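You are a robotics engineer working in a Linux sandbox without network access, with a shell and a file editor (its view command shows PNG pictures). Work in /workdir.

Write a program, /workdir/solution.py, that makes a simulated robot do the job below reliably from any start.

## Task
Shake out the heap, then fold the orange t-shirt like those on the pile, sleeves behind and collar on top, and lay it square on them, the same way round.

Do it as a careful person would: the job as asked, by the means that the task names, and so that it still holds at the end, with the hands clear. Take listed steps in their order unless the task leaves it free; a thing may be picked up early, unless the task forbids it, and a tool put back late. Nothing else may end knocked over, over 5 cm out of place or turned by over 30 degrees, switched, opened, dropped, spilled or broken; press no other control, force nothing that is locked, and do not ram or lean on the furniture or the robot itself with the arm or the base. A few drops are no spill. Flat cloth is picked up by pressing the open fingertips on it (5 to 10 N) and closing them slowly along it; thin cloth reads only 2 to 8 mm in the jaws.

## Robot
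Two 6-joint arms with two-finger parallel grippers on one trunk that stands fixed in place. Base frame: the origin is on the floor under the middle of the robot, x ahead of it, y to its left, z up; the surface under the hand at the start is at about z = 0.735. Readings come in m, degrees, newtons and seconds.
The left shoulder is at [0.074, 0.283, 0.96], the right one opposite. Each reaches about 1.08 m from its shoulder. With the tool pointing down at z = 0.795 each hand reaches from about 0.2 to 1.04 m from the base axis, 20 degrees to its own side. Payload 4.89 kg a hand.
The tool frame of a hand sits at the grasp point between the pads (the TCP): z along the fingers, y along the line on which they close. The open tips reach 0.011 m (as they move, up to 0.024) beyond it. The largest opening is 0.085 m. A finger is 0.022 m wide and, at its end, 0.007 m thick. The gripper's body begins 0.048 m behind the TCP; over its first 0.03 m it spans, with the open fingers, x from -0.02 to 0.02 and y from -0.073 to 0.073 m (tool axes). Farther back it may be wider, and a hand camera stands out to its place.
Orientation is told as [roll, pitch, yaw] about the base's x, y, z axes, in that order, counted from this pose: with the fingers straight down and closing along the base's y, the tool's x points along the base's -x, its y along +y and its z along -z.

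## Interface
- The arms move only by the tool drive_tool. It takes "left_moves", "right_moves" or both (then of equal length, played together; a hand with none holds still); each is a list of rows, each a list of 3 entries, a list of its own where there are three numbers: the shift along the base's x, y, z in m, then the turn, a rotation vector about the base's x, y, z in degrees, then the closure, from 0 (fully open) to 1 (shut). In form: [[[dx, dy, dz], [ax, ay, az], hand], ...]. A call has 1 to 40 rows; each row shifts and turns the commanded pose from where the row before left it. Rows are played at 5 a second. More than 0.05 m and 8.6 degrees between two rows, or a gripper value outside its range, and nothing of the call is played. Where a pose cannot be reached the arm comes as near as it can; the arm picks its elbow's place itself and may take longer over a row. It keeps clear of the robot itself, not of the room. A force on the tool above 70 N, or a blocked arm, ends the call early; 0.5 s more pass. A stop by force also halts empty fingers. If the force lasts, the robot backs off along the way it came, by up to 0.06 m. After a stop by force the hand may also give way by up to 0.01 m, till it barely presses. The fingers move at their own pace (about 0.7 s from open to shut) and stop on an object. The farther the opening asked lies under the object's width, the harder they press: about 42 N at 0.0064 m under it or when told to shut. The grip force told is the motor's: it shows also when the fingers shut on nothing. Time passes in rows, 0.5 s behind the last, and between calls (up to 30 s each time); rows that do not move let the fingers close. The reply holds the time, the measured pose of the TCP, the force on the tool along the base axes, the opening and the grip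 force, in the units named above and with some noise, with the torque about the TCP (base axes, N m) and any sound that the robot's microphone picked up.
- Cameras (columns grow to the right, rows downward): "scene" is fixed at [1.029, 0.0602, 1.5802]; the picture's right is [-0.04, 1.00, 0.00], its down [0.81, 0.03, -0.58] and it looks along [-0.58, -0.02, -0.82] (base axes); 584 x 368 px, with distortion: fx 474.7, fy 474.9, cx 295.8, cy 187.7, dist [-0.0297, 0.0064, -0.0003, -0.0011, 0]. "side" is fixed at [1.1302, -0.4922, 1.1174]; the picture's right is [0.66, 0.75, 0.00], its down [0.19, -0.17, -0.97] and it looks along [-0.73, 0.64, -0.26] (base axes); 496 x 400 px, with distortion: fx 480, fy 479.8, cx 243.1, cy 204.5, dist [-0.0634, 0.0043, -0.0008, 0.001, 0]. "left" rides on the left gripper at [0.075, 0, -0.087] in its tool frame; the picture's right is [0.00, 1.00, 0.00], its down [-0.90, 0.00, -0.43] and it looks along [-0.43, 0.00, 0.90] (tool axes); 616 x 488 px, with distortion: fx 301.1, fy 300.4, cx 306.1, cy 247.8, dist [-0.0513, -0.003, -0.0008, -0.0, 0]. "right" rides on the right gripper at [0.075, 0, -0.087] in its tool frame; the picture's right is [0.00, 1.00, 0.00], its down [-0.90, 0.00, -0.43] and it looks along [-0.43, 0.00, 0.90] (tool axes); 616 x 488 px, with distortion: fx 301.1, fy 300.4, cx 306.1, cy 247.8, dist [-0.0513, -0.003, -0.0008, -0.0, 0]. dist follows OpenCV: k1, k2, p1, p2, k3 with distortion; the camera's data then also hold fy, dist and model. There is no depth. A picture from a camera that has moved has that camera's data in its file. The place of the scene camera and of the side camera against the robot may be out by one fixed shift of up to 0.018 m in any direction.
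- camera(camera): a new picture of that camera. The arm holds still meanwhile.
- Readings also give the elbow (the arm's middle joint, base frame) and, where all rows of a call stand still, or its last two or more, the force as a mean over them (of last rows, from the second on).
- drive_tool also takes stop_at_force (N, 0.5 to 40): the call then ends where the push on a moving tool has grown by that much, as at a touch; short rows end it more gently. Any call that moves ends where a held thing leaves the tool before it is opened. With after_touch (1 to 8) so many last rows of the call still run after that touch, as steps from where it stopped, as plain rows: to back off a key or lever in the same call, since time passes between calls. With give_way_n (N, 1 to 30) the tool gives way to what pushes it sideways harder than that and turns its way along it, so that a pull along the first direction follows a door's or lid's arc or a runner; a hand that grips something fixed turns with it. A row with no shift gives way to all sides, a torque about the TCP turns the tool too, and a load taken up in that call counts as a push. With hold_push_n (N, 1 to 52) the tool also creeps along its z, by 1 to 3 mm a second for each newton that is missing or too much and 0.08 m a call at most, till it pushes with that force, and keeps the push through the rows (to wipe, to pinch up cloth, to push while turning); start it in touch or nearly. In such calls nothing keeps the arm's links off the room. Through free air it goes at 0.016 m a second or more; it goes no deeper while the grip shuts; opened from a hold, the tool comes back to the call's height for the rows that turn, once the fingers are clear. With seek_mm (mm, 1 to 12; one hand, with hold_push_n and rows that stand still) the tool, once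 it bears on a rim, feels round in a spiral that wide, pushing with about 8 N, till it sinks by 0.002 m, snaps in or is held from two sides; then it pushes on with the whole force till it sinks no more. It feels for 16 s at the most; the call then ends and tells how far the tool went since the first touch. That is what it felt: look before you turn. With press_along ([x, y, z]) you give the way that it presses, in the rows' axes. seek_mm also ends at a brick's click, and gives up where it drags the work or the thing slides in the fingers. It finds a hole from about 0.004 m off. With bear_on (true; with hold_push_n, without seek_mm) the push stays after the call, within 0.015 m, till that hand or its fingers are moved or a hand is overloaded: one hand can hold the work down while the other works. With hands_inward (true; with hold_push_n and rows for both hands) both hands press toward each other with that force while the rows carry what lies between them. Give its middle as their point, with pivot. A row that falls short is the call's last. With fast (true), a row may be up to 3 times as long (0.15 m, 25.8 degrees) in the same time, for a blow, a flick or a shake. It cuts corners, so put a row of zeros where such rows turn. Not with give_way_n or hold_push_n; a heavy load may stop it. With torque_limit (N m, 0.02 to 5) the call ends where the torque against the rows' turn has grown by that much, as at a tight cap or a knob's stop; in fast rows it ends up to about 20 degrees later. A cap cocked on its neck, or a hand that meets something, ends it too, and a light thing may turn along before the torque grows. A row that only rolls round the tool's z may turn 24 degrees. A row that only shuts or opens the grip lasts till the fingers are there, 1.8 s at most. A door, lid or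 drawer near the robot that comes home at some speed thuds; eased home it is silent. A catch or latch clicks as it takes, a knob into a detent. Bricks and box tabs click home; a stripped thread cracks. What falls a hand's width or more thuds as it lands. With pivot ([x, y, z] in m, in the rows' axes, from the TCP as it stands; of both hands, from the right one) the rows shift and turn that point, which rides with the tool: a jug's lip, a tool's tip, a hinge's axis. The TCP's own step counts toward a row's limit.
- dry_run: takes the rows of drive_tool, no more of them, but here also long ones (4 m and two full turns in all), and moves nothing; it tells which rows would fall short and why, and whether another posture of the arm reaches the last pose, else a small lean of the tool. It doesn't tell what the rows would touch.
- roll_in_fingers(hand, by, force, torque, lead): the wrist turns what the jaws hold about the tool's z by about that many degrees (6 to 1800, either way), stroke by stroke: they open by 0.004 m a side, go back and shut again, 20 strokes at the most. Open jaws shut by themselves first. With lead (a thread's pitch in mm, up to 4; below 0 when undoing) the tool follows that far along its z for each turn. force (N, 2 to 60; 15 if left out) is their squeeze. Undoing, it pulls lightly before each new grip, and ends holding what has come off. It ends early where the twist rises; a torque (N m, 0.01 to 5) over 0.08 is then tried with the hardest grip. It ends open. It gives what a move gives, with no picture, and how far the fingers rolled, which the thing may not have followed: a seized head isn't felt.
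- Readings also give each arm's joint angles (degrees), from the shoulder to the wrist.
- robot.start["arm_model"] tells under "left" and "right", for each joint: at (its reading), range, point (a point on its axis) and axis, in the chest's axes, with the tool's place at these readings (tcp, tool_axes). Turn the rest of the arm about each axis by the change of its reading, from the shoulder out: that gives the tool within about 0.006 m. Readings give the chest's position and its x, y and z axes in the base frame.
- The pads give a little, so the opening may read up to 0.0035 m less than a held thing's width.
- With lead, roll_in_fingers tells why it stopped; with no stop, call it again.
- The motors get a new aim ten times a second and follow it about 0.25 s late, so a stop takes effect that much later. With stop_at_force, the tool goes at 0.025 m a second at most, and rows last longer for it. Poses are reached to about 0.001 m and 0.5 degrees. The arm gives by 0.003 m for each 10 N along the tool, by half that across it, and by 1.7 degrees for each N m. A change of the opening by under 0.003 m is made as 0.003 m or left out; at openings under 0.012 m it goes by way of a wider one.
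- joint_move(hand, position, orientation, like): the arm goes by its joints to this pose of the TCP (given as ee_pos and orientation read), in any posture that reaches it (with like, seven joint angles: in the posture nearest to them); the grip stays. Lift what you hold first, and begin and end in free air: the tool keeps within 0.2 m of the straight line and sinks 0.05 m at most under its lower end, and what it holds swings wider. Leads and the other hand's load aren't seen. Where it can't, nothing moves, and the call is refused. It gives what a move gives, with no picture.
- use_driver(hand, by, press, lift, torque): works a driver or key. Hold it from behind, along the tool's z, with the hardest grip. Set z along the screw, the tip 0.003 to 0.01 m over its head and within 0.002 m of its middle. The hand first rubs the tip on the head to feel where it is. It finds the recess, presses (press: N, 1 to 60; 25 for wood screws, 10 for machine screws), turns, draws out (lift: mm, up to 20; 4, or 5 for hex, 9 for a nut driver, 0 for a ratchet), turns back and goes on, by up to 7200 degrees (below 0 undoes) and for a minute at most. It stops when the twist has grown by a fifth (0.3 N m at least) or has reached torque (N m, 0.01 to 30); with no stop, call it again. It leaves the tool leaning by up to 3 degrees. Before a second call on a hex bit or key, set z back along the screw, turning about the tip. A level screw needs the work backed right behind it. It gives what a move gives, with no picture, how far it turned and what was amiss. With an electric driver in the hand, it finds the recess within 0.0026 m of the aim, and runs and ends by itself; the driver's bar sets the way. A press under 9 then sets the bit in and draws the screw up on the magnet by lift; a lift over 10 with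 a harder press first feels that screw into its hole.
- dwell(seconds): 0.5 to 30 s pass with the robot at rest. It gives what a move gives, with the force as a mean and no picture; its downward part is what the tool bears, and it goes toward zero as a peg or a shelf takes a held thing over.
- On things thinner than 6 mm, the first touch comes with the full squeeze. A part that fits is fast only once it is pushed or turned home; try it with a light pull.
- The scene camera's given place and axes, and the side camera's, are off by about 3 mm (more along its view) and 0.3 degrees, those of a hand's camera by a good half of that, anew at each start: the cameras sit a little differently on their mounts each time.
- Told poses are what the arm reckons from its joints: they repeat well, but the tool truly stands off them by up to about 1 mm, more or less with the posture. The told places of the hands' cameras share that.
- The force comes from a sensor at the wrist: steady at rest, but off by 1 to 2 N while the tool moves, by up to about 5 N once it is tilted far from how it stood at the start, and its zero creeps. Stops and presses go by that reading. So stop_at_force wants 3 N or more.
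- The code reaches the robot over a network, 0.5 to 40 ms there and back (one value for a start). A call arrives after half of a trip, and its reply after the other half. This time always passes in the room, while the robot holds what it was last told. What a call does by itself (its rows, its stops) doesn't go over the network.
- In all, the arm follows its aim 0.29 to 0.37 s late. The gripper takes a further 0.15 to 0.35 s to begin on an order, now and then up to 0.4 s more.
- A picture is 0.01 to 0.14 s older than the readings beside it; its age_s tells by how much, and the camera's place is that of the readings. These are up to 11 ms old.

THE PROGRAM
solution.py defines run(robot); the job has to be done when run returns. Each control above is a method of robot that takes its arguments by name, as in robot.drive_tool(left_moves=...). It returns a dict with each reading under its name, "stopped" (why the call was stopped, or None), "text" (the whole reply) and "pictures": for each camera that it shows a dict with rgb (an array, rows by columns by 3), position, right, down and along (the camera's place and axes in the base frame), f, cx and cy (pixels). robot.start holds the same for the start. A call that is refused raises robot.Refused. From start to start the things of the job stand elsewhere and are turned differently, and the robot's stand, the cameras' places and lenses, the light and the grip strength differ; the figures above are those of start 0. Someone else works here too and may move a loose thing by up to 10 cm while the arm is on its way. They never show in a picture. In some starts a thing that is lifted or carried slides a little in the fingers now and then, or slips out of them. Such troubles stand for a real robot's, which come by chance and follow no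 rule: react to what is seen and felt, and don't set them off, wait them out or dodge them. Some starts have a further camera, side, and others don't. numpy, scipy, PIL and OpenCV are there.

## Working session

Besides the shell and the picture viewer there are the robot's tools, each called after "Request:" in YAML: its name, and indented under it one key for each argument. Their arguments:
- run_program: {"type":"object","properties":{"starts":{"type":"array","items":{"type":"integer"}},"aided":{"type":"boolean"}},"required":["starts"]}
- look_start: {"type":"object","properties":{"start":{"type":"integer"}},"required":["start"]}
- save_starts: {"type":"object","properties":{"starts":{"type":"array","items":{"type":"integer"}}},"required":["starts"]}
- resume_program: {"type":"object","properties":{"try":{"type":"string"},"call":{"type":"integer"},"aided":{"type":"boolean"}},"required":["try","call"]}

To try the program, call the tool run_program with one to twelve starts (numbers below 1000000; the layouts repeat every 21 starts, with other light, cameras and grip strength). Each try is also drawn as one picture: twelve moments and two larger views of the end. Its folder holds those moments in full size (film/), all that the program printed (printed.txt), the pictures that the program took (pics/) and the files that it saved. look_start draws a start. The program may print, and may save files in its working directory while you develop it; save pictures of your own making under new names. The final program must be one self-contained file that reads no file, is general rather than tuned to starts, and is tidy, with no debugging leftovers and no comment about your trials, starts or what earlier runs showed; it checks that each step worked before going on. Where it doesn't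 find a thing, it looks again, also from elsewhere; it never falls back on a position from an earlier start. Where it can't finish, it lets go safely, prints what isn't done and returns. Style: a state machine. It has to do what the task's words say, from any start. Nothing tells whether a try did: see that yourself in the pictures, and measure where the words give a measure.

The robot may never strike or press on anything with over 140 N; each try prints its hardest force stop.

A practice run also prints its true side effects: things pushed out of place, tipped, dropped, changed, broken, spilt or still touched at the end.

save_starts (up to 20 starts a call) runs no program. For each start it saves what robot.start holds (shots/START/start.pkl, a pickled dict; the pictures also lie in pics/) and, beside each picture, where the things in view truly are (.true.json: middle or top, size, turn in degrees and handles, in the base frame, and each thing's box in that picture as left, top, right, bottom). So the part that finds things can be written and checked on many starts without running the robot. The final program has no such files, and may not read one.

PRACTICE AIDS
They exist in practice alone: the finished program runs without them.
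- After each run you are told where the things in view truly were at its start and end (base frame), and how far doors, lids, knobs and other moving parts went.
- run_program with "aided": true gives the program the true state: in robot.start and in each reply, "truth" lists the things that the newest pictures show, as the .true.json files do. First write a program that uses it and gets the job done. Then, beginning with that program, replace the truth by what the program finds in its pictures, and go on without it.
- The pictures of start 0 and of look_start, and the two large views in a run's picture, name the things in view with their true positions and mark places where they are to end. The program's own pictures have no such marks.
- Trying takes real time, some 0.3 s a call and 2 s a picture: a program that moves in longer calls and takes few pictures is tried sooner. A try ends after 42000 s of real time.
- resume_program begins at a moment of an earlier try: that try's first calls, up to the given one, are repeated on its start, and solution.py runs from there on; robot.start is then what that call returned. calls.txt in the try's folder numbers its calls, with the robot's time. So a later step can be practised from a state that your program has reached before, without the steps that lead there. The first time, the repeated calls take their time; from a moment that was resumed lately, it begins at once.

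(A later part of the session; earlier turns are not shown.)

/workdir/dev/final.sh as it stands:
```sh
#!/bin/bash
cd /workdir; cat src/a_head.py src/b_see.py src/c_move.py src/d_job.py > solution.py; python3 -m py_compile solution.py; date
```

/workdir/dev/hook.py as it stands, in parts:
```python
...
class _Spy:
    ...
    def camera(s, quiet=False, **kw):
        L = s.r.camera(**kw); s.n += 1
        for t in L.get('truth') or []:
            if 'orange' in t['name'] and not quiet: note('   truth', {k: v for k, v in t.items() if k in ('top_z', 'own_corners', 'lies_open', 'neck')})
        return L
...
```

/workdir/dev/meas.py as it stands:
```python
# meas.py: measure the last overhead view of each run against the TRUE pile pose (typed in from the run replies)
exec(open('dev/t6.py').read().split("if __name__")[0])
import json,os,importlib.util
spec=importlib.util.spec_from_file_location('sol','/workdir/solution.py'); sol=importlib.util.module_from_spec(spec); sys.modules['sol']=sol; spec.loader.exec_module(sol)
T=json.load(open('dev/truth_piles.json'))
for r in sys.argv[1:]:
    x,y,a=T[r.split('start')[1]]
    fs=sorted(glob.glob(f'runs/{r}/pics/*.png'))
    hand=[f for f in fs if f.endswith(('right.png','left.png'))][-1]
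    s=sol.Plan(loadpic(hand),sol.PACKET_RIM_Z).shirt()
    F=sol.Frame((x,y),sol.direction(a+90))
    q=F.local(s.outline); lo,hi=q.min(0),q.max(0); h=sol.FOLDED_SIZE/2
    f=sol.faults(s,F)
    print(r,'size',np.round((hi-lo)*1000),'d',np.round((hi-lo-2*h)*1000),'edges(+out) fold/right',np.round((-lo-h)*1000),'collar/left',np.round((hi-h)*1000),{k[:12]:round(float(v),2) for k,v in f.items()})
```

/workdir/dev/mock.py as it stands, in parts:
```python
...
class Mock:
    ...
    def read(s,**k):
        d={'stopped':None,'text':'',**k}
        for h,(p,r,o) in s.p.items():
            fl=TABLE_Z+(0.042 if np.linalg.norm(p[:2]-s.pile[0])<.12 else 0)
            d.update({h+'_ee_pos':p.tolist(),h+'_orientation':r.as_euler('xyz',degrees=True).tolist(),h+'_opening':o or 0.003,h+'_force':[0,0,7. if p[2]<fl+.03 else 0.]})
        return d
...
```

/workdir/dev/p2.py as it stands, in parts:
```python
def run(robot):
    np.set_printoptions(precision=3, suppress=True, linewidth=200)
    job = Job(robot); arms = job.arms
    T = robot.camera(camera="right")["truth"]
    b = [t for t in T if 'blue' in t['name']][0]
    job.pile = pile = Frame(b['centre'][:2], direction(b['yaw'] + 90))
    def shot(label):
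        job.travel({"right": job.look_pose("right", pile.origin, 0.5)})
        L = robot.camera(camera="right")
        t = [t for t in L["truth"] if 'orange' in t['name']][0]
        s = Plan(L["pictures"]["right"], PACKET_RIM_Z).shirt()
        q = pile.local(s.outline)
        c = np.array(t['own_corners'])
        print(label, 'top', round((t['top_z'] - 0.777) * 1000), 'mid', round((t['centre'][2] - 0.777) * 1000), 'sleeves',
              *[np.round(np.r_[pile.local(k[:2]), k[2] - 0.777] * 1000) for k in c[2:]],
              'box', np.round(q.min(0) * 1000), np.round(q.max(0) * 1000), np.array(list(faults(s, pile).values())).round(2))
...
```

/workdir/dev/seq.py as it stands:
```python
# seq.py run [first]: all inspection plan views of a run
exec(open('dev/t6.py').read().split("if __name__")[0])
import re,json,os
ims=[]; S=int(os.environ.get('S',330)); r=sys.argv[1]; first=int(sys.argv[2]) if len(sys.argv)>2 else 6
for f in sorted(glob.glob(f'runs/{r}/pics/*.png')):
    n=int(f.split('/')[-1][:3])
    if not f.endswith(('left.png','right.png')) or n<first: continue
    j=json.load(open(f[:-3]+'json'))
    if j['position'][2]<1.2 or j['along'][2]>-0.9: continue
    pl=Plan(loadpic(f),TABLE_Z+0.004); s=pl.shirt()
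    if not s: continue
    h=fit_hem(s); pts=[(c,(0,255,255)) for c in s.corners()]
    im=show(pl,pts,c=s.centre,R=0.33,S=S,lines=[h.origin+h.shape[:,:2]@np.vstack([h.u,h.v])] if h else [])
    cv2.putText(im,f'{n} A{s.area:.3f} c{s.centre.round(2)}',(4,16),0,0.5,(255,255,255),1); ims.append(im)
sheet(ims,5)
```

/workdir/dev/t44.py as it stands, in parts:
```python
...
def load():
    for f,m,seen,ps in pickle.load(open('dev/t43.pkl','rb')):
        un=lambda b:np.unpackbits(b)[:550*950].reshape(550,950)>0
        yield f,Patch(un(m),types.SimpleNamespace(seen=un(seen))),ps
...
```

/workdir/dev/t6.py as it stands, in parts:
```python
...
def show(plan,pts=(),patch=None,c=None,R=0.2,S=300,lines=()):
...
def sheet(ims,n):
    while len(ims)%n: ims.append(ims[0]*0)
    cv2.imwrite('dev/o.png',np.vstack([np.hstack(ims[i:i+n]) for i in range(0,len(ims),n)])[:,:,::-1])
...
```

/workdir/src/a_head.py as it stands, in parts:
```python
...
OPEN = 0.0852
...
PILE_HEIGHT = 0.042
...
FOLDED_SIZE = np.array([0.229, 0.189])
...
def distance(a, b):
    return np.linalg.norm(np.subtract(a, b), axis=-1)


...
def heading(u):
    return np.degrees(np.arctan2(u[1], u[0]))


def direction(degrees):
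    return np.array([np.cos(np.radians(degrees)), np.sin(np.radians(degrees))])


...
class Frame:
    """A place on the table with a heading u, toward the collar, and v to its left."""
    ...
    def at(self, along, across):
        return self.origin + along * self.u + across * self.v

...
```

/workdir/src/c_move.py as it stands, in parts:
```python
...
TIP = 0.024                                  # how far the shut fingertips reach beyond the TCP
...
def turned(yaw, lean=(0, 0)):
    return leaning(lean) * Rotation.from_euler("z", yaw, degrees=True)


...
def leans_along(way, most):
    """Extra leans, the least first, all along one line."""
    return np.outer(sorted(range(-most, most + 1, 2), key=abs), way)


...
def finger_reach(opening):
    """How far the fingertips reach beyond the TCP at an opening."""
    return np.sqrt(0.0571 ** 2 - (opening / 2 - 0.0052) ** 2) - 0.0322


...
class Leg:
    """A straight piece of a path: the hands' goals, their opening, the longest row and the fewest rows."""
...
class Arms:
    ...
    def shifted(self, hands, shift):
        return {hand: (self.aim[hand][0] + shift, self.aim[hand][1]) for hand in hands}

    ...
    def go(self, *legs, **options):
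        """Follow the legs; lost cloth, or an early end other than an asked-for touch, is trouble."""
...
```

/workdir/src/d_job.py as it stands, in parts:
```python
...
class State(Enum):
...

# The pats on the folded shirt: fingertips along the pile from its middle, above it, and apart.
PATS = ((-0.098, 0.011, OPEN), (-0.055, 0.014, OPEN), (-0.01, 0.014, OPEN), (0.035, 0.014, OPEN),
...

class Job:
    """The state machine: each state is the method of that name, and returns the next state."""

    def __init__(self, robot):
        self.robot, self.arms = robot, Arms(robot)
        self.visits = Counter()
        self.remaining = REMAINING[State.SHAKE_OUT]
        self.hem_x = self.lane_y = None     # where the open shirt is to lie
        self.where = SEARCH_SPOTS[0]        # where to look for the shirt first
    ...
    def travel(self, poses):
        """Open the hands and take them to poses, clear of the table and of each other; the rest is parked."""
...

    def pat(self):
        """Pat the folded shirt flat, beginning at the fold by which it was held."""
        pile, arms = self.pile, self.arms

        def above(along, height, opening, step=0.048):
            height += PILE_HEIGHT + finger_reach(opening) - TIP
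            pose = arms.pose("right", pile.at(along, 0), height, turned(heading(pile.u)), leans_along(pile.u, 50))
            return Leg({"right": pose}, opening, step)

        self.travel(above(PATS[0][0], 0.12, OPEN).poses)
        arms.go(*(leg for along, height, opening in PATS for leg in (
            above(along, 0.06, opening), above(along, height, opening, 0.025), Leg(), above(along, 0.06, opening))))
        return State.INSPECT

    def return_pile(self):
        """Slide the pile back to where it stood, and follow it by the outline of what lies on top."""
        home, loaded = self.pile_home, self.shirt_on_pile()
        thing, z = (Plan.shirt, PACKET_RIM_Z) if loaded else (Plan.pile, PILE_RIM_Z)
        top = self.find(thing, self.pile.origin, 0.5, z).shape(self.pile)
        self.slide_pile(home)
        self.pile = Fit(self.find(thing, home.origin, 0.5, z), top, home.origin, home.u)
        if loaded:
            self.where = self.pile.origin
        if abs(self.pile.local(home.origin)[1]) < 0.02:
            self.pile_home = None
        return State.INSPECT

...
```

```bash
cd /workdir && cp -r src dev/src_v5 && python3 - <<'EOF'
p='src/d_job.py'; s=open(p).read()
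old=s[s.index("# The pats on the folded shirt"):s.index("class Job:")]
new='''# The pats along the middle of the folded shirt, for each opening: from the pile's middle, and above the pile.
PATS = {OPEN: ((-0.098, 0.011), (-0.055, 0.014), (-0.01, 0.014), (0.035, 0.014)),
        0.014: ((0.055, 0.01), (0.035, 0.01), (0.015, 0.01), (-0.02, 0.012), (-0.06, 0.012))}


'''
s=s.replace(old,new)
old=s[s.index("    def pat(self):"):s.index("    def return_pile(self):")]
new='''    def pat(self):
        """Pat the folded shirt flat: with open fingers from its fold to its collar, and with narrow ones back."""
        pile, arms = self.pile, self.arms

        def above(along, height, step=0.048):
            height += PILE_HEIGHT + finger_reach(arms.opening["right"]) - TIP
            pose = arms.pose("right", pile.at(along, 0), height, turned(heading(pile.u)), leans_along(pile.u, 50))
            return Leg({"right": pose}, step=step)

        self.travel(above(-FOLDED_SIZE[0] / 2, 0.13).poses)
        for opening, spots in PATS.items():
            arms.go(Leg(arms.shifted(["right"], 0), opening))
            arms.go(*(leg for along, height in spots for leg in (
                above(along, 0.07), above(along, height, 0.025), Leg(), above(along, 0.07))))
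        return State.INSPECT

'''
s=s.replace(old,new); open(p,'w').write(s)
EOF
sed -n '/def pat/,/return State.INSPECT/p' src/d_job.py; for s in 6316 6301 6306 6311 6317 6314; do echo $s $(tail -22 runs/034_start$s/calls.txt | awk '{printf "%s:%s:%s ", $1,$2,substr($4,1,3)}'); done
```

```text
    def pat(self):
        """Pat the folded shirt flat: with open fingers from its fold to its collar, and with narrow ones back."""
        pile, arms = self.pile, self.arms

        def above(along, height, step=0.048):
            height += PILE_HEIGHT + finger_reach(arms.opening["right"]) - TIP
            pose = arms.pose("right", pile.at(along, 0), height, turned(heading(pile.u)), leans_along(pile.u, 50))
            return Leg({"right": pose}, step=step)

        self.travel(above(-FOLDED_SIZE[0] / 2, 0.13).poses)
        for opening, spots in PATS.items():
            arms.go(Leg(arms.shifted(["right"], 0), opening))
            arms.go(*(leg for along, height in spots for leg in (
                above(along, 0.07), above(along, height, 0.025), Leg(), above(along, 0.07))))
        return State.INSPECT
6316 63:96.6:cam 64:96.6:cam 65:98.1:dri 66:99.0:dri 67:102.0:dri 68:104.1:dri 69:107.8:dri 70:107.8:cam 71:107.8:cam 72:111.3:dri 73:113.5:dri 74:113.6:dry 75:117.8:dri 76:125.9:dri 77:125.9:dry 78:128.4:dri 79:128.4:cam 80:128.5:dry 81:130.0:dri 82:130.0:cam 83:130.2:dry 84:131.5:dri
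6301 65:95.5:cam 66:95.5:cam 67:97.0:dri 68:97.9:dri 69:104.2:dri 70:106.3:dri 71:109.8:dri 72:109.8:cam 73:109.9:cam 74:113.4:dri 75:115.7:dri 76:115.7:dry 77:119.8:dri 78:127.9:dri 79:127.9:dry 80:130.4:dri 81:130.4:cam 82:130.6:dry 83:132.1:dri 84:132.1:cam 85:132.3:dry 86:133.6:dri
6306 63:95.4:dri 64:95.4:cam 65:95.5:cam 66:97.8:dri 67:100.5:dri 68:103.4:dri 69:107.6:dri 70:107.6:cam 71:107.7:cam 72:111.1:dri 73:113.3:dri 74:113.3:dry 75:117.3:dri 76:125.3:dri 77:125.4:dry 78:127.9:dri 79:127.9:cam 80:128.1:dry 81:129.6:dri 82:129.6:cam 83:129.8:dry 84:131.9:dri
6311 62:95.5:dri 63:95.5:cam 64:95.6:cam 65:98.2:dri 66:104.6:dri 67:106.7:dri 68:110.8:dri 69:110.8:cam 70:110.9:cam 71:114.4:dri 72:116.7:dri 73:116.7:dry 74:121.5:dri 75:129.6:dri 76:129.6:dry 77:132.1:dri 78:132.2:cam 79:132.3:dry 80:133.8:dri 81:133.9:cam 82:134.1:dry 83:135.6:dri
6317 64:95.7:dri 65:95.7:cam 66:95.7:cam 67:97.2:dri 68:103.5:dri 69:105.5:dri 70:109.0:dri 71:109.0:cam 72:109.1:cam 73:112.5:dri 74:114.8:dri 75:114.8:dry 76:118.9:dri 77:127.1:dri 78:127.2:dry 79:129.6:dri 80:129.6:cam 81:129.8:dry 82:131.2:dri 83:131.2:cam 84:131.4:dry 85:132.9:dri
6314 66:97.8:cam 67:97.8:cam 68:99.3:dri 69:100.2:dri 70:106.7:dri 71:108.8:dri 72:113.0:dri 73:113.1:cam 74:113.1:cam 75:116.3:dri 76:118.6:dri 77:118.7:dry 78:122.7:dri 79:130.8:dri 80:130.8:dry 81:133.3:dri 82:133.3:cam 83:133.5:dry 84:134.9:dri 85:135.0:cam 86:135.1:dry 87:136.4:dri
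```

```bash
cd /workdir && cat > dev/pp.sh <<'EOF'
#!/bin/bash
# pp.sh: build a probe from src; the probe's steps come on stdin
cd /workdir; { cat src/a_head.py src/b_see.py src/c_move.py src/d_job.py; sed 's/robot.camera(camera="right")\["truth"\]/sum((robot.camera(camera=c)["truth"] for c in robot.start.get("cams", CAMS)), [])/; s/^    shot(.start.)$//' dev/p2.py; echo 'CAMS = ("scene", "right", "left")'; echo 'PROGRAM = """'; cat; echo '"""'; } > solution.py; python3 -m py_compile solution.py
EOF
python3 - <<'EOF'
s=open('/workdir/dev/p2.py').read()
a=s.index('    T = robot.camera'); b=s.index('    def shot')
s=s[:a]+'''    piles = %s
    tip = arms.tip("right")[:2] / 2 + arms.tip("left")[:2] / 2
    x, y, a = min(piles, key=lambda p: distance(Frame(p[:2], direction(p[2] + 90)).at(-0.087, 0), tip))
    print('pile', x, y, a)
    job.pile = pile = Frame((x, y), direction(a + 90))
''' % [[0.383,-0.368,-57],[0.371,-0.345,-74],[0.411,-0.433,-122],[0.409,-0.495,-66]] +s[b:]
open('/workdir/dev/p2.py','w').write(s)
EOF
dev/pp.sh <<'EOF'
job.pat(); shot('new pats')
EOF
tail -50 solution.py | head -14
```

```text
        self.travel({})
        return State.END


def run(robot):
    Job(robot).run()


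def run(robot):
    np.set_printoptions(precision=3, suppress=True, linewidth=200)
    job = Job(robot); arms = job.arms
    piles = [[0.383, -0.368, -57], [0.371, -0.345, -74], [0.411, -0.433, -122], [0.409, -0.495, -66]]
    tip = arms.tip("right")[:2] / 2 + arms.tip("left")[:2] / 2
    x, y, a = min(piles, key=lambda p: distance(Frame(p[:2], direction(p[2] + 90)).at(-0.087, 0), tip))
```

Request:
resume_program:
  try: "034_start6316"
  call: 73
  aided: true

```text
start 6316: the program ran to its end; ended at 139 s after 11 calls; force stops 0; side effects: none; picture: runs/041_start6316/film.png
truly, at the start (base frame, m): orange t-shirt middle [0.632, 0.066, 0.767], its own corners (two of the hem, then the upper outer ends) [[0.637, 0.145, 0.736], [0.636, 0.072, 0.736], [0.528, 0.029, 0.736], [0.715, 0.111, 0.736]], the middle of its top edge [0.599, -0.015, 0.74], 21% lying open; folded blue t-shirt middle [0.383, -0.368, 0.766], turned -57.0 degrees; folded grey t-shirt middle [0.386, -0.375, 0.745], turned -58.0 degrees
truly, at the end (base frame, m): orange t-shirt middle [0.378, -0.37, 0.79], its own corners (two of the hem, then the upper outer ends) [[0.433, -0.286, 0.782], [0.468, -0.343, 0.782], [0.437, -0.356, 0.803], [0.412, -0.33, 0.782]], the middle of its top edge [0.478, -0.316, 0.778], 27% lying open; folded blue t-shirt middle [0.383, -0.368, 0.766], turned -57.0 degrees; folded grey t-shirt middle [0.386, -0.375, 0.745], turned -58.0 degrees
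pile 0.383 -0.368 -57
new pats top 35 mid 13 sleeves [ 52. -19.  26.] [45. 16.  5.] box [-113.  -88.] [115.  97.] [0.3  0.   0.64 0.69 0.11]
```

Request:
resume_program:
  try: "034_start6306"
  call: 73
  aided: true

```text
start 6306: the program ran to its end; ended at 138 s after 11 calls; force stops 0; side effects: none; picture: runs/042_start6306/film.png
truly, at the start (base frame, m): orange t-shirt middle [0.52, 0.031, 0.767], its own corners (two of the hem, then the upper outer ends) [[0.523, 0.11, 0.736], [0.524, 0.037, 0.736], [0.417, -0.008, 0.736], [0.602, 0.078, 0.736]], the middle of its top edge [0.489, -0.05, 0.74], 21% lying open; folded blue t-shirt middle [0.371, -0.345, 0.766], turned -74.0 degrees; folded grey t-shirt middle [0.375, -0.345, 0.745], turned -75.0 degrees
truly, at the end (base frame, m): orange t-shirt middle [0.362, -0.354, 0.79], its own corners (two of the hem, then the upper outer ends) [[0.436, -0.282, 0.797], [0.466, -0.377, 0.781], [0.401, -0.372, 0.809], [0.395, -0.355, 0.791]], the middle of its top edge [0.473, -0.322, 0.778], 27% lying open; folded blue t-shirt middle [0.371, -0.345, 0.766], turned -74.0 degrees; folded grey t-shirt middle [0.375, -0.345, 0.745], turned -75.0 degrees
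pile 0.371 -0.345 -74
new pats top 38 mid 13 sleeves [ 21. -34.  32.] [ 20. -16.  14.] box [-116.  -98.] [115.  91.] [0.19 0.   0.83 0.82 0.08]
```

Request:
resume_program:
  try: "034_start6314"
  call: 76
  aided: true

```text
start 6314: the program ran to its end; ended at 143 s after 11 calls; force stops 0; side effects: none; picture: runs/043_start6314/film.png
truly, at the start (base frame, m): orange t-shirt middle [0.587, 0.037, 0.767], its own corners (two of the hem, then the upper outer ends) [[0.593, 0.116, 0.736], [0.591, 0.043, 0.736], [0.482, 0.001, 0.736], [0.671, 0.08, 0.736]], the middle of its top edge [0.553, -0.043, 0.74], 21% lying open; folded blue t-shirt middle [0.411, -0.433, 0.766], turned -122.0 degrees
truly, at the end (base frame, m): orange t-shirt middle [0.408, -0.429, 0.789], its own corners (two of the hem, then the upper outer ends) [[0.506, -0.441, 0.78], [0.462, -0.508, 0.782], [0.453, -0.44, 0.781], [0.437, -0.485, 0.789]], the middle of its top edge [0.514, -0.477, 0.778], 28% lying open; folded blue t-shirt middle [0.411, -0.433, 0.766], turned -122.0 degrees; folded grey t-shirt middle [0.407, -0.433, 0.745], turned -124.0 degrees
pile 0.411 -0.433 -122
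new pats top 32 mid 12 sleeves [39. 16.  4.] [ 50. -30.  12.] box [-111.  -93.] [124.  98.] [0.39 0.   0.64 0.75 0.47]
```

Request:
resume_program:
  try: "034_start6311"
  call: 72
  aided: true

```text
start 6311: the program ran to its end; ended at 142 s after 11 calls; force stops 0; side effects: none; picture: runs/044_start6311/film.png
truly, at the start (base frame, m): orange t-shirt middle [0.563, -0.116, 0.767], its own corners (two of the hem, then the upper outer ends) [[0.573, -0.037, 0.736], [0.567, -0.11, 0.736], [0.456, -0.146, 0.736], [0.648, -0.076, 0.736]], the middle of its top edge [0.525, -0.194, 0.74], 20% lying open; folded blue t-shirt middle [0.409, -0.495, 0.766], turned -66.0 degrees; folded grey t-shirt middle [0.412, -0.501, 0.745], turned -67.0 degrees
truly, at the end (base frame, m): orange t-shirt middle [0.41, -0.499, 0.791], its own corners (two of the hem, then the upper outer ends) [[0.464, -0.424, 0.778], [0.492, -0.488, 0.781], [0.465, -0.505, 0.809], [0.449, -0.446, 0.783]], the middle of its top edge [0.522, -0.46, 0.776], 28% lying open; folded blue t-shirt middle [0.409, -0.495, 0.766], turned -66.0 degrees; folded grey t-shirt middle [0.412, -0.501, 0.745], turned -67.0 degrees
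pile 0.409 -0.495 -66
new pats top 38 mid 14 sleeves [ 47. -32.  32.] [56. 28.  6.] box [-107. -102.] [128.  89.] [0.56 0.   0.84 0.78 0.01]
```

```bash
cd /workdir && cp dev/final_034.py solution.py
```

```text
(no output)
```

```bash
cd /workdir && dev/final.sh && diff dev/final_034.py solution.py; awk 'length>120' solution.py | wc -l; grep -n "truth\|open(\|import os\|pickle\|note(" solution.py; timeout 550 python3 dev/mock.py 2>&1 | tail -25 | cut -c1-200; cmp <(cat src/a_head.py src/b_see.py src/c_move.py src/d_job.py) solution.py && echo same
```

```text
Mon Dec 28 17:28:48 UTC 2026
630,632c630,632
< # The pats on the folded shirt: fingertips along the pile from its middle, above it, and apart.
< PATS = ((-0.098, 0.011, OPEN), (-0.055, 0.014, OPEN), (-0.01, 0.014, OPEN), (0.035, 0.014, OPEN),
<         (0.02, 0.016, 0.03), (-0.02, 0.016, 0.03), (-0.06, 0.016, 0.03))
---
> # The pats along the middle of the folded shirt, for each opening: from the pile's middle, and above the pile.
> PATS = {OPEN: ((-0.098, 0.011), (-0.055, 0.014), (-0.01, 0.014), (0.035, 0.014)),
>         0.014: ((0.055, 0.01), (0.035, 0.01), (0.015, 0.01), (-0.02, 0.012), (-0.06, 0.012))}
1102c1102
<         """Pat the folded shirt flat, beginning at the fold by which it was held."""
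---
>         """Pat the folded shirt flat: with open fingers from its fold to its collar, and with narrow ones back."""
1105,1106c1105,1106
<         def above(along, height, opening, step=0.048):
<             height += PILE_HEIGHT + finger_reach(opening) - TIP
---
>         def above(along, height, step=0.048):
>             height += PILE_HEIGHT + finger_reach(arms.opening["right"]) - TIP
1108c1108
<             return Leg({"right": pose}, opening, step)
---
>             return Leg({"right": pose}, step=step)
1110,1112c1110,1114
<         self.travel(above(PATS[0][0], 0.12, OPEN).poses)
<         arms.go(*(leg for along, height, opening in PATS for leg in (
<             above(along, 0.06, opening), above(along, height, opening, 0.025), Leg(), above(along, 0.06, opening))))
---
>         self.travel(above(-FOLDED_SIZE[0] / 2, 0.13).poses)
>         for opening, spots in PATS.items():
>             arms.go(Leg(arms.shifted(["right"], 0), opening))
>             arms.go(*(leg for along, height in spots for leg in (
>                 above(along, 0.07), above(along, height, 0.025), Leg(), above(along, 0.07))))
0
7 164 63 shake_out pull_nearer shake_out spread fold_right fold_left stack slide_pile stack slide_pile
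The shirt lies folded on the pile.
8 112 45 shake_out spread fold_right fold_left stack
The shirt lies folded on the pile.
9 112 45 shake_out spread fold_right fold_left stack
The shirt lies folded on the pile.
10 114 46 shake_out spread fold_right fold_left stack
The shirt lies folded on the pile.
11 112 45 shake_out spread fold_right fold_left stack
The shirt lies folded on the pile.
12 113 45 shake_out spread fold_right fold_left stack
The shirt lies folded on the pile.
13 111 45 shake_out spread fold_right fold_left stack
The shirt lies folded on the pile.
14 111 45 shake_out spread fold_right fold_left stack
The shirt lies folded on the pile.
15 111 45 shake_out spread fold_right fold_left stack
The shirt lies folded on the pile.
16 111 45 shake_out spread fold_right fold_left stack
The shirt lies folded on the pile.
17 111 45 shake_out spread fold_right fold_left stack
The shirt lies folded on the pile.
18 111 45 shake_out spread fold_right fold_left stack
The shirt lies folded on the pile.
19 111 45 shake_out spread fold_right fold_left stack
same
```

Request:
run_program:
  starts: [8417,8402,8407,8403,8404,8405,8408,8409,8410,8415,8418,8419]

```text
start 8417: the program ran to its end; ended at 138 s after 88 calls; force stops 0; side effects: none; picture: runs/045_start8417/film.png
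truly, at the start (base frame, m): orange t-shirt middle [0.581, 0.082, 0.767], its own corners (two of the hem, then the upper outer ends) [[0.567, 0.16, 0.736], [0.583, 0.089, 0.736], [0.488, 0.022, 0.736], [0.651, 0.145, 0.736]], the middle of its top edge [0.568, -0.004, 0.74], 20% lying open; folded blue t-shirt middle [0.346, -0.361, 0.766], turned -94.0 degrees
truly, at the end (base frame, m): orange t-shirt middle [0.338, -0.362, 0.789], its own corners (two of the hem, then the upper outer ends) [[0.432, -0.34, 0.783], [0.421, -0.414, 0.782], [0.376, -0.339, 0.785], [0.385, -0.394, 0.789]], the middle of its top edge [0.456, -0.367, 0.778], 26% lying open; folded blue t-shirt middle [0.346, -0.361, 0.766], turned -94.0 degrees; folded grey t-shirt middle [0.347, -0.369, 0.745], turned -95.0 degrees
The shirt lies folded on the pile.

start 8402: the program ran to its end; ended at 138 s after 88 calls; force stops 0; side effects: none; picture: runs/045_start8402/film.png
truly, at the start (base frame, m): orange t-shirt middle [0.57, -0.034, 0.767], its own corners (two of the hem, then the upper outer ends) [[0.588, 0.044, 0.736], [0.575, -0.028, 0.736], [0.461, -0.053, 0.736], [0.66, -0.003, 0.736]], the middle of its top edge [0.524, -0.107, 0.74], 21% lying open; folded blue t-shirt middle [0.358, -0.414, 0.766], turned -82.0 degrees; folded grey t-shirt middle [0.362, -0.413, 0.745], turned -83.0 degrees
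truly, at the end (base frame, m): orange t-shirt middle [0.351, -0.418, 0.789], its own corners (two of the hem, then the upper outer ends) [[0.438, -0.343, 0.781], [0.447, -0.431, 0.785], [0.375, -0.465, 0.801], [0.395, -0.418, 0.782]], the middle of its top edge [0.466, -0.395, 0.778], 27% lying open; folded blue t-shirt middle [0.358, -0.414, 0.766], turned -82.0 degrees; folded grey t-shirt middle [0.362, -0.413, 0.745], turned -83.0 degrees
The shirt lies folded on the pile.

start 8407: the program ran to its end; ended at 252 s after 158 calls; force stops 0; side effects: none; picture: runs/045_start8407/film.png
truly, at the start (base frame, m): orange t-shirt middle [0.791, -0.29, 0.767], its own corners (two of the hem, then the upper outer ends) [[0.798, -0.211, 0.736], [0.795, -0.284, 0.736], [0.686, -0.325, 0.736], [0.875, -0.248, 0.736]], the middle of its top edge [0.756, -0.37, 0.74], 21% lying open; folded blue t-shirt middle [0.591, -0.693, 0.766], turned -104.0 degrees; folded grey t-shirt middle [0.59, -0.701, 0.745], turned -105.0 degrees
truly, at the end (base frame, m): orange t-shirt middle [0.579, -0.685, 0.789], its own corners (two of the hem, then the upper outer ends) [[0.688, -0.644, 0.786], [0.654, -0.747, 0.785], [0.628, -0.725, 0.791], [0.608, -0.707, 0.781]], the middle of its top edge [0.697, -0.695, 0.778], 28% lying open; folded blue t-shirt middle [0.588, -0.692, 0.766], turned -106.0 degrees
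The shirt lies folded on the pile.

start 8403: the program ran to its end; ended at 141 s after 87 calls; force stops 0; side effects: none; picture: runs/045_start8403/film.png
truly, at the start (base frame, m): orange t-shirt middle [0.664, 0.061, 0.767], its own corners (two of the hem, then the upper outer ends) [[0.64, 0.137, 0.736], [0.666, 0.069, 0.736], [0.58, -0.011, 0.736], [0.725, 0.133, 0.736]], the middle of its top edge [0.662, -0.026, 0.74], 21% lying open; folded blue t-shirt middle [0.452, -0.362, 0.766], turned -85.0 degrees; folded grey t-shirt middle [0.457, -0.364, 0.745], turned -86.0 degrees
truly, at the end (base frame, m): orange t-shirt middle [0.441, -0.366, 0.79], its own corners (two of the hem, then the upper outer ends) [[0.524, -0.304, 0.778], [0.522, -0.403, 0.781], [0.501, -0.366, 0.792], [0.493, -0.329, 0.793]], the middle of its top edge [0.555, -0.351, 0.778], 28% lying open; folded blue t-shirt middle [0.452, -0.362, 0.766], turned -85.0 degrees; folded grey t-shirt middle [0.457, -0.364, 0.745], turned -86.0 degrees
The shirt lies folded on the pile.

start 8404: the program ran to its end; ended at 757 s after 457 calls; force stops 0; side effects: none; picture: runs/045_start8404/film.png
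truly, at the start (base frame, m): orange t-shirt middle [0.582, -0.082, 0.767], its own corners (two of the hem, then the upper outer ends) [[0.605, -0.006, 0.736], [0.587, -0.077, 0.736], [0.472, -0.095, 0.736], [0.673, -0.057, 0.736]], the middle of its top edge [0.532, -0.153, 0.74], 21% lying open; folded blue t-shirt middle [0.433, -0.364, 0.766], turned -73.0 degrees; folded grey t-shirt middle [0.437, -0.366, 0.745], turned -74.0 degrees
truly, at the end (base frame, m): orange t-shirt middle [0.425, -0.364, 0.789], its own corners (two of the hem, then the upper outer ends) [[0.488, -0.303, 0.785], [0.521, -0.368, 0.781], [0.478, -0.371, 0.801], [0.456, -0.311, 0.791]], the middle of its top edge [0.539, -0.335, 0.779], 28% lying open; folded blue t-shirt middle [0.433, -0.364, 0.766], turned -73.0 degrees; folded grey t-shirt middle [0.437, -0.366, 0.745], turned -74.0 degrees
The folded shirt is not neat enough, going by cloth sticking out.
SHAKE_OUT: the right hand holds no cloth.
SHAKE_OUT: a move fell short (stopped in row 10 (left hand): the arm was blocked (arm near the other arm); the commanded pose is now the measured one).
SHAKE_OUT: the right hand holds no cloth.
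The folded shirt is not neat enough, going by cloth sticking out.
The shirt lies folded on the pile.

start 8405: the program ran to its end; ended at 467 s after 282 calls; force stops 0; side effects: none; picture: runs/045_start8405/film.png
truly, at the start (base frame, m): orange t-shirt middle [0.621, -0.002, 0.767], its own corners (two of the hem, then the upper outer ends) [[0.599, 0.074, 0.736], [0.623, 0.005, 0.736], [0.535, -0.072, 0.736], [0.684, 0.068, 0.736]], the middle of its top edge [0.617, -0.089, 0.74], 21% lying open; folded blue t-shirt middle [0.441, -0.456, 0.766], turned -117.0 degrees; folded grey t-shirt middle [0.438, -0.456, 0.745], turned -118.0 degrees
truly, at the end (base frame, m): orange t-shirt middle [0.44, -0.459, 0.788], its own corners (two of the hem, then the upper outer ends) [[0.54, -0.449, 0.788], [0.501, -0.534, 0.782], [0.475, -0.491, 0.799], [0.484, -0.468, 0.782]], the middle of its top edge [0.538, -0.518, 0.775], 30% lying open; folded blue t-shirt middle [0.441, -0.456, 0.766], turned -117.0 degrees; folded grey t-shirt middle [0.438, -0.456, 0.745], turned -118.0 degrees
The folded shirt is not neat enough, going by cloth sticking out.
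The shirt lies folded on the pile.

start 8408: the program ran to its end; ended at 146 s after 87 calls; force stops 0; side effects: none; picture: runs/045_start8408/film.png
truly, at the start (base frame, m): orange t-shirt middle [0.726, 0.048, 0.767], its own corners (two of the hem, then the upper outer ends) [[0.725, 0.127, 0.736], [0.73, 0.054, 0.736], [0.626, 0.002, 0.736], [0.805, 0.099, 0.736]], the middle of its top edge [0.7, -0.035, 0.74], 20% lying open; folded blue t-shirt middle [0.534, -0.225, 0.766], turned -77.0 degrees; folded grey t-shirt middle [0.538, -0.223, 0.745], turned -79.0 degrees
truly, at the end (base frame, m): orange t-shirt middle [0.526, -0.226, 0.79], its own corners (two of the hem, then the upper outer ends) [[0.607, -0.168, 0.788], [0.614, -0.232, 0.782], [0.568, -0.248, 0.801], [0.554, -0.212, 0.782]], the middle of its top edge [0.637, -0.196, 0.778], 28% lying open; folded blue t-shirt middle [0.534, -0.225, 0.766], turned -77.0 degrees; folded grey t-shirt middle [0.538, -0.223, 0.745], turned -79.0 degrees
The shirt lies folded on the pile.

start 8409: the program ran to its end; ended at 147 s after 88 calls; force stops 0; side effects: none; picture: runs/045_start8409/film.png
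truly, at the start (base frame, m): orange t-shirt middle [0.747, 0.008, 0.767], its own corners (two of the hem, then the upper outer ends) [[0.775, 0.083, 0.736], [0.753, 0.013, 0.736], [0.637, 0.003, 0.736], [0.84, 0.027, 0.736]], the middle of its top edge [0.693, -0.059, 0.74], 20% lying open; folded blue t-shirt middle [0.527, -0.263, 0.766], turned -101.0 degrees; folded grey t-shirt middle [0.527, -0.274, 0.745], turned -102.0 degrees
truly, at the end (base frame, m): orange t-shirt middle [0.527, -0.26, 0.789], its own corners (two of the hem, then the upper outer ends) [[0.617, -0.227, 0.781], [0.605, -0.301, 0.783], [0.575, -0.258, 0.782], [0.582, -0.233, 0.791]], the middle of its top edge [0.64, -0.285, 0.778], 28% lying open; folded blue t-shirt middle [0.527, -0.263, 0.766], turned -101.0 degrees; folded grey t-shirt middle [0.527, -0.274, 0.745], turned -102.0 degrees
The shirt lies folded on the pile.

start 8410: the program ran to its end; ended at 151 s after 94 calls; force stops 0; side effects: none; picture: runs/045_start8410/film.png
truly, at the start (base frame, m): orange t-shirt middle [0.759, -0.094, 0.767], its own corners (two of the hem, then the upper outer ends) [[0.723, -0.024, 0.736], [0.759, -0.086, 0.736], [0.688, -0.179, 0.736], [0.807, -0.013, 0.736]], the middle of its top edge [0.772, -0.18, 0.74], 21% lying open; folded blue t-shirt middle [0.616, -0.439, 0.766], turned -84.0 degrees; folded grey t-shirt middle [0.621, -0.439, 0.745], turned -85.0 degrees
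truly, at the end (base frame, m): orange t-shirt middle [0.611, -0.443, 0.789], its own corners (two of the hem, then the upper outer ends) [[0.698, -0.376, 0.781], [0.704, -0.472, 0.783], [0.624, -0.444, 0.796], [0.655, -0.4, 0.79]], the middle of its top edge [0.728, -0.436, 0.778], 29% lying open; folded blue t-shirt middle [0.616, -0.439, 0.766], turned -84.0 degrees; folded grey t-shirt middle [0.621, -0.439, 0.745], turned -85.0 degrees
The shirt lies folded on the pile.

start 8415: the program ran to its end; ended at 145 s after 89 calls; force stops 0; side effects: none; picture: runs/045_start8415/film.png
truly, at the start (base frame, m): orange t-shirt middle [0.67, -0.108, 0.767], its own corners (two of the hem, then the upper outer ends) [[0.655, -0.03, 0.736], [0.672, -0.101, 0.736], [0.578, -0.169, 0.736], [0.739, -0.044, 0.736]], the middle of its top edge [0.658, -0.194, 0.74], 21% lying open; folded blue t-shirt middle [0.509, -0.371, 0.766], turned -101.0 degrees; folded grey t-shirt middle [0.509, -0.381, 0.745], turned -103.0 degrees
truly, at the end (base frame, m): orange t-shirt middle [0.506, -0.379, 0.789], its own corners (two of the hem, then the upper outer ends) [[0.6, -0.364, 0.785], [0.575, -0.448, 0.78], [0.517, -0.411, 0.806], [0.558, -0.385, 0.782]], the middle of its top edge [0.622, -0.4, 0.774], 27% lying open; folded blue t-shirt middle [0.509, -0.371, 0.766], turned -101.0 degrees; folded grey t-shirt middle [0.509, -0.381, 0.745], turned -103.0 degrees
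The shirt lies folded on the pile.

start 8418: the program ran to its end; ended at 144 s after 90 calls; force stops 0; side effects: none; picture: runs/045_start8418/film.png
truly, at the start (base frame, m): orange t-shirt middle [0.599, 0.032, 0.767], its own corners (two of the hem, then the upper outer ends) [[0.594, 0.111, 0.736], [0.603, 0.039, 0.736], [0.501, -0.018, 0.736], [0.676, 0.088, 0.736]], the middle of its top edge [0.578, -0.052, 0.74], 21% lying open; folded blue t-shirt middle [0.488, -0.445, 0.766], turned -81.0 degrees; folded grey t-shirt middle [0.492, -0.443, 0.745], turned -83.0 degrees
truly, at the end (base frame, m): orange t-shirt middle [0.482, -0.458, 0.79], its own corners (two of the hem, then the upper outer ends) [[0.566, -0.37, 0.778], [0.597, -0.531, 0.769], [0.502, -0.457, 0.794], [0.528, -0.415, 0.789]], the middle of its top edge [0.587, -0.434, 0.778], 28% lying open; folded blue t-shirt middle [0.488, -0.445, 0.766], turned -81.0 degrees; folded grey t-shirt middle [0.492, -0.443, 0.745], turned -83.0 degrees
The shirt lies folded on the pile.

start 8419: the program ran to its end; ended at 143 s after 87 calls; force stops 0; side effects: none; picture: runs/045_start8419/film.png
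truly, at the start (base frame, m): orange t-shirt middle [0.674, -0.043, 0.767], its own corners (two of the hem, then the upper outer ends) [[0.693, 0.034, 0.736], [0.679, -0.037, 0.736], [0.565, -0.062, 0.736], [0.764, -0.012, 0.736]], the middle of its top edge [0.628, -0.116, 0.74], 20% lying open; folded blue t-shirt middle [0.451, -0.432, 0.766], turned -83.0 degrees; folded grey t-shirt middle [0.455, -0.431, 0.745], turned -84.0 degrees
truly, at the end (base frame, m): orange t-shirt middle [0.452, -0.434, 0.79], its own corners (two of the hem, then the upper outer ends) [[0.534, -0.369, 0.784], [0.533, -0.461, 0.79], [0.496, -0.421, 0.785], [0.496, -0.405, 0.781]], the middle of its top edge [0.568, -0.42, 0.776], 27% lying open; folded blue t-shirt middle [0.451, -0.432, 0.766], turned -83.0 degrees; folded grey t-shirt middle [0.455, -0.431, 0.745], turned -84.0 degrees
The shirt lies folded on the pile.
```

```bash
cd /workdir && cp solution.py dev/final_045.py && python3 - <<'EOF'
import json
T=json.load(open('dev/truth_piles.json'))
T.update({"8417":[0.346,-0.361,-94],"8402":[0.358,-0.414,-82],"8407":[0.588,-0.692,-106],"8403":[0.452,-0.362,-85],"8404":[0.433,-0.364,-73],"8405":[0.441,-0.456,-117],"8408":[0.534,-0.225,-77],"8409":[0.527,-0.263,-101],"8410":[0.616,-0.439,-84],"8415":[0.509,-0.371,-101],"8418":[0.488,-0.445,-81],"8419":[0.451,-0.432,-83]})
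json.dump(T,open('dev/truth_piles.json','w'))
EOF
cat >> dev/meas.py <<'EOF'
    pl=s.plan; im=show(pl,c=F.origin,R=0.16,S=400,lines=[np.array([F.at(a*h[0],b*h[1]) for a,b in ((1,1),(1,-1),(-1,-1),(-1,1))])]); cv2.putText(im,r[-4:],(4,18),0,0.6,(255,255,255),2); globals().setdefault('ims',[]).append(im)
sheet(ims,4)
EOF
python3 dev/meas.py $(ls runs | grep ^045); cp dev/o.png dev/o1.png; S=260 python3 - <<'EOF'
import subprocess
s=open('/workdir/dev/seq.py').read().replace('sheet(ims,5)','sheet(ims,int(os.environ.get("N",5)))'); open('/workdir/dev/seq.py','w').write(s)
EOF
S=240 N=8 python3 dev/seq.py 045_start8404
```

```text
045_start8402 size [232. 191.] d [3. 2.] edges(+out) fold/right [-2. -3.] collar/left [6. 6.] {'its size and': 0.23, 'the pile sho': 0.0, 'cloth sticki': 0.96, 'its squarene': 0.87, 'its front be': 0.16}
045_start8403 size [235. 191.] d [6. 2.] edges(+out) fold/right [ 7. -1.] collar/left [-1.  3.] {'its size and': 0.29, 'the pile sho': 0.0, 'cloth sticki': 0.48, 'its squarene': 0.73, 'its front be': 0.18}
045_start8404 size [230. 188.] d [ 1. -1.] edges(+out) fold/right [ 2. -3.] collar/left [-1.  2.] {'its size and': 0.15, 'the pile sho': 0.0, 'cloth sticki': 0.83, 'its squarene': 0.58, 'its front be': 0.39}
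045_start8405 size [228. 211.] d [-1. 22.] edges(+out) fold/right [-4. 16.] collar/left [3. 7.] {'its size and': 0.98, 'the pile sho': 0.0, 'cloth sticki': 0.82, 'its squarene': 0.88, 'its front be': 0.12}
045_start8407 size [239. 192.] d [10.  3.] edges(+out) fold/right [ 9. -7.] collar/left [ 2. 10.] {'its size and': 0.41, 'the pile sho': 0.0, 'cloth sticki': 0.64, 'its squarene': 0.8, 'its front be': 0.37}
045_start8408 size [232. 193.] d [3. 4.] edges(+out) fold/right [4. 1.] collar/left [-1.  2.] {'its size and': 0.17, 'the pile sho': 0.0, 'cloth sticki': 0.66, 'its squarene': 0.7, 'its front be': 0.26}
045_start8409 size [234. 191.] d [5. 2.] edges(+out) fold/right [-4. -4.] collar/left [9. 6.] {'its size and': 0.39, 'the pile sho': 0.0, 'cloth sticki': 0.65, 'its squarene': 0.7, 'its front be': 0.34}
045_start8410 size [228. 190.] d [-1.  1.] edges(+out) fold/right [-7.  3.] collar/left [ 5. -2.] {'its size and': 0.32, 'the pile sho': 0.0, 'cloth sticki': 0.5, 'its squarene': 0.58, 'its front be': 0.06}
045_start8415 size [239. 189.] d [10. -0.] edges(+out) fold/right [-5.  8.] collar/left [14. -8.] {'its size and': 0.59, 'the pile sho': 0.0, 'cloth sticki': 0.84, 'its squarene': 0.83, 'its front be': 0.28}
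045_start8417 size [237. 179.] d [  8. -10.] edges(+out) fold/right [ 1. -6.] collar/left [ 6. -5.] {'its size and': 0.49, 'the pile sho': 0.0, 'cloth sticki': 0.66, 'its squarene': 0.74, 'its front be': 0.2}
045_start8418 size [224. 202.] d [-5. 13.] edges(+out) fold/right [ 1. 15.] collar/left [-6. -2.] {'its size and': 0.67, 'the pile sho': 0.0, 'cloth sticki': 0.79, 'its squarene': 0.87, 'its front be': 0.15}
045_start8419 size [234. 188.] d [ 5. -1.] edges(+out) fold/right [-9.  3.] collar/left [14. -3.] {'its size and': 0.63, 'the pile sho': 0.0, 'cloth sticki': 0.63, 'its squarene': 0.74, 'its front be': 0.14}
```

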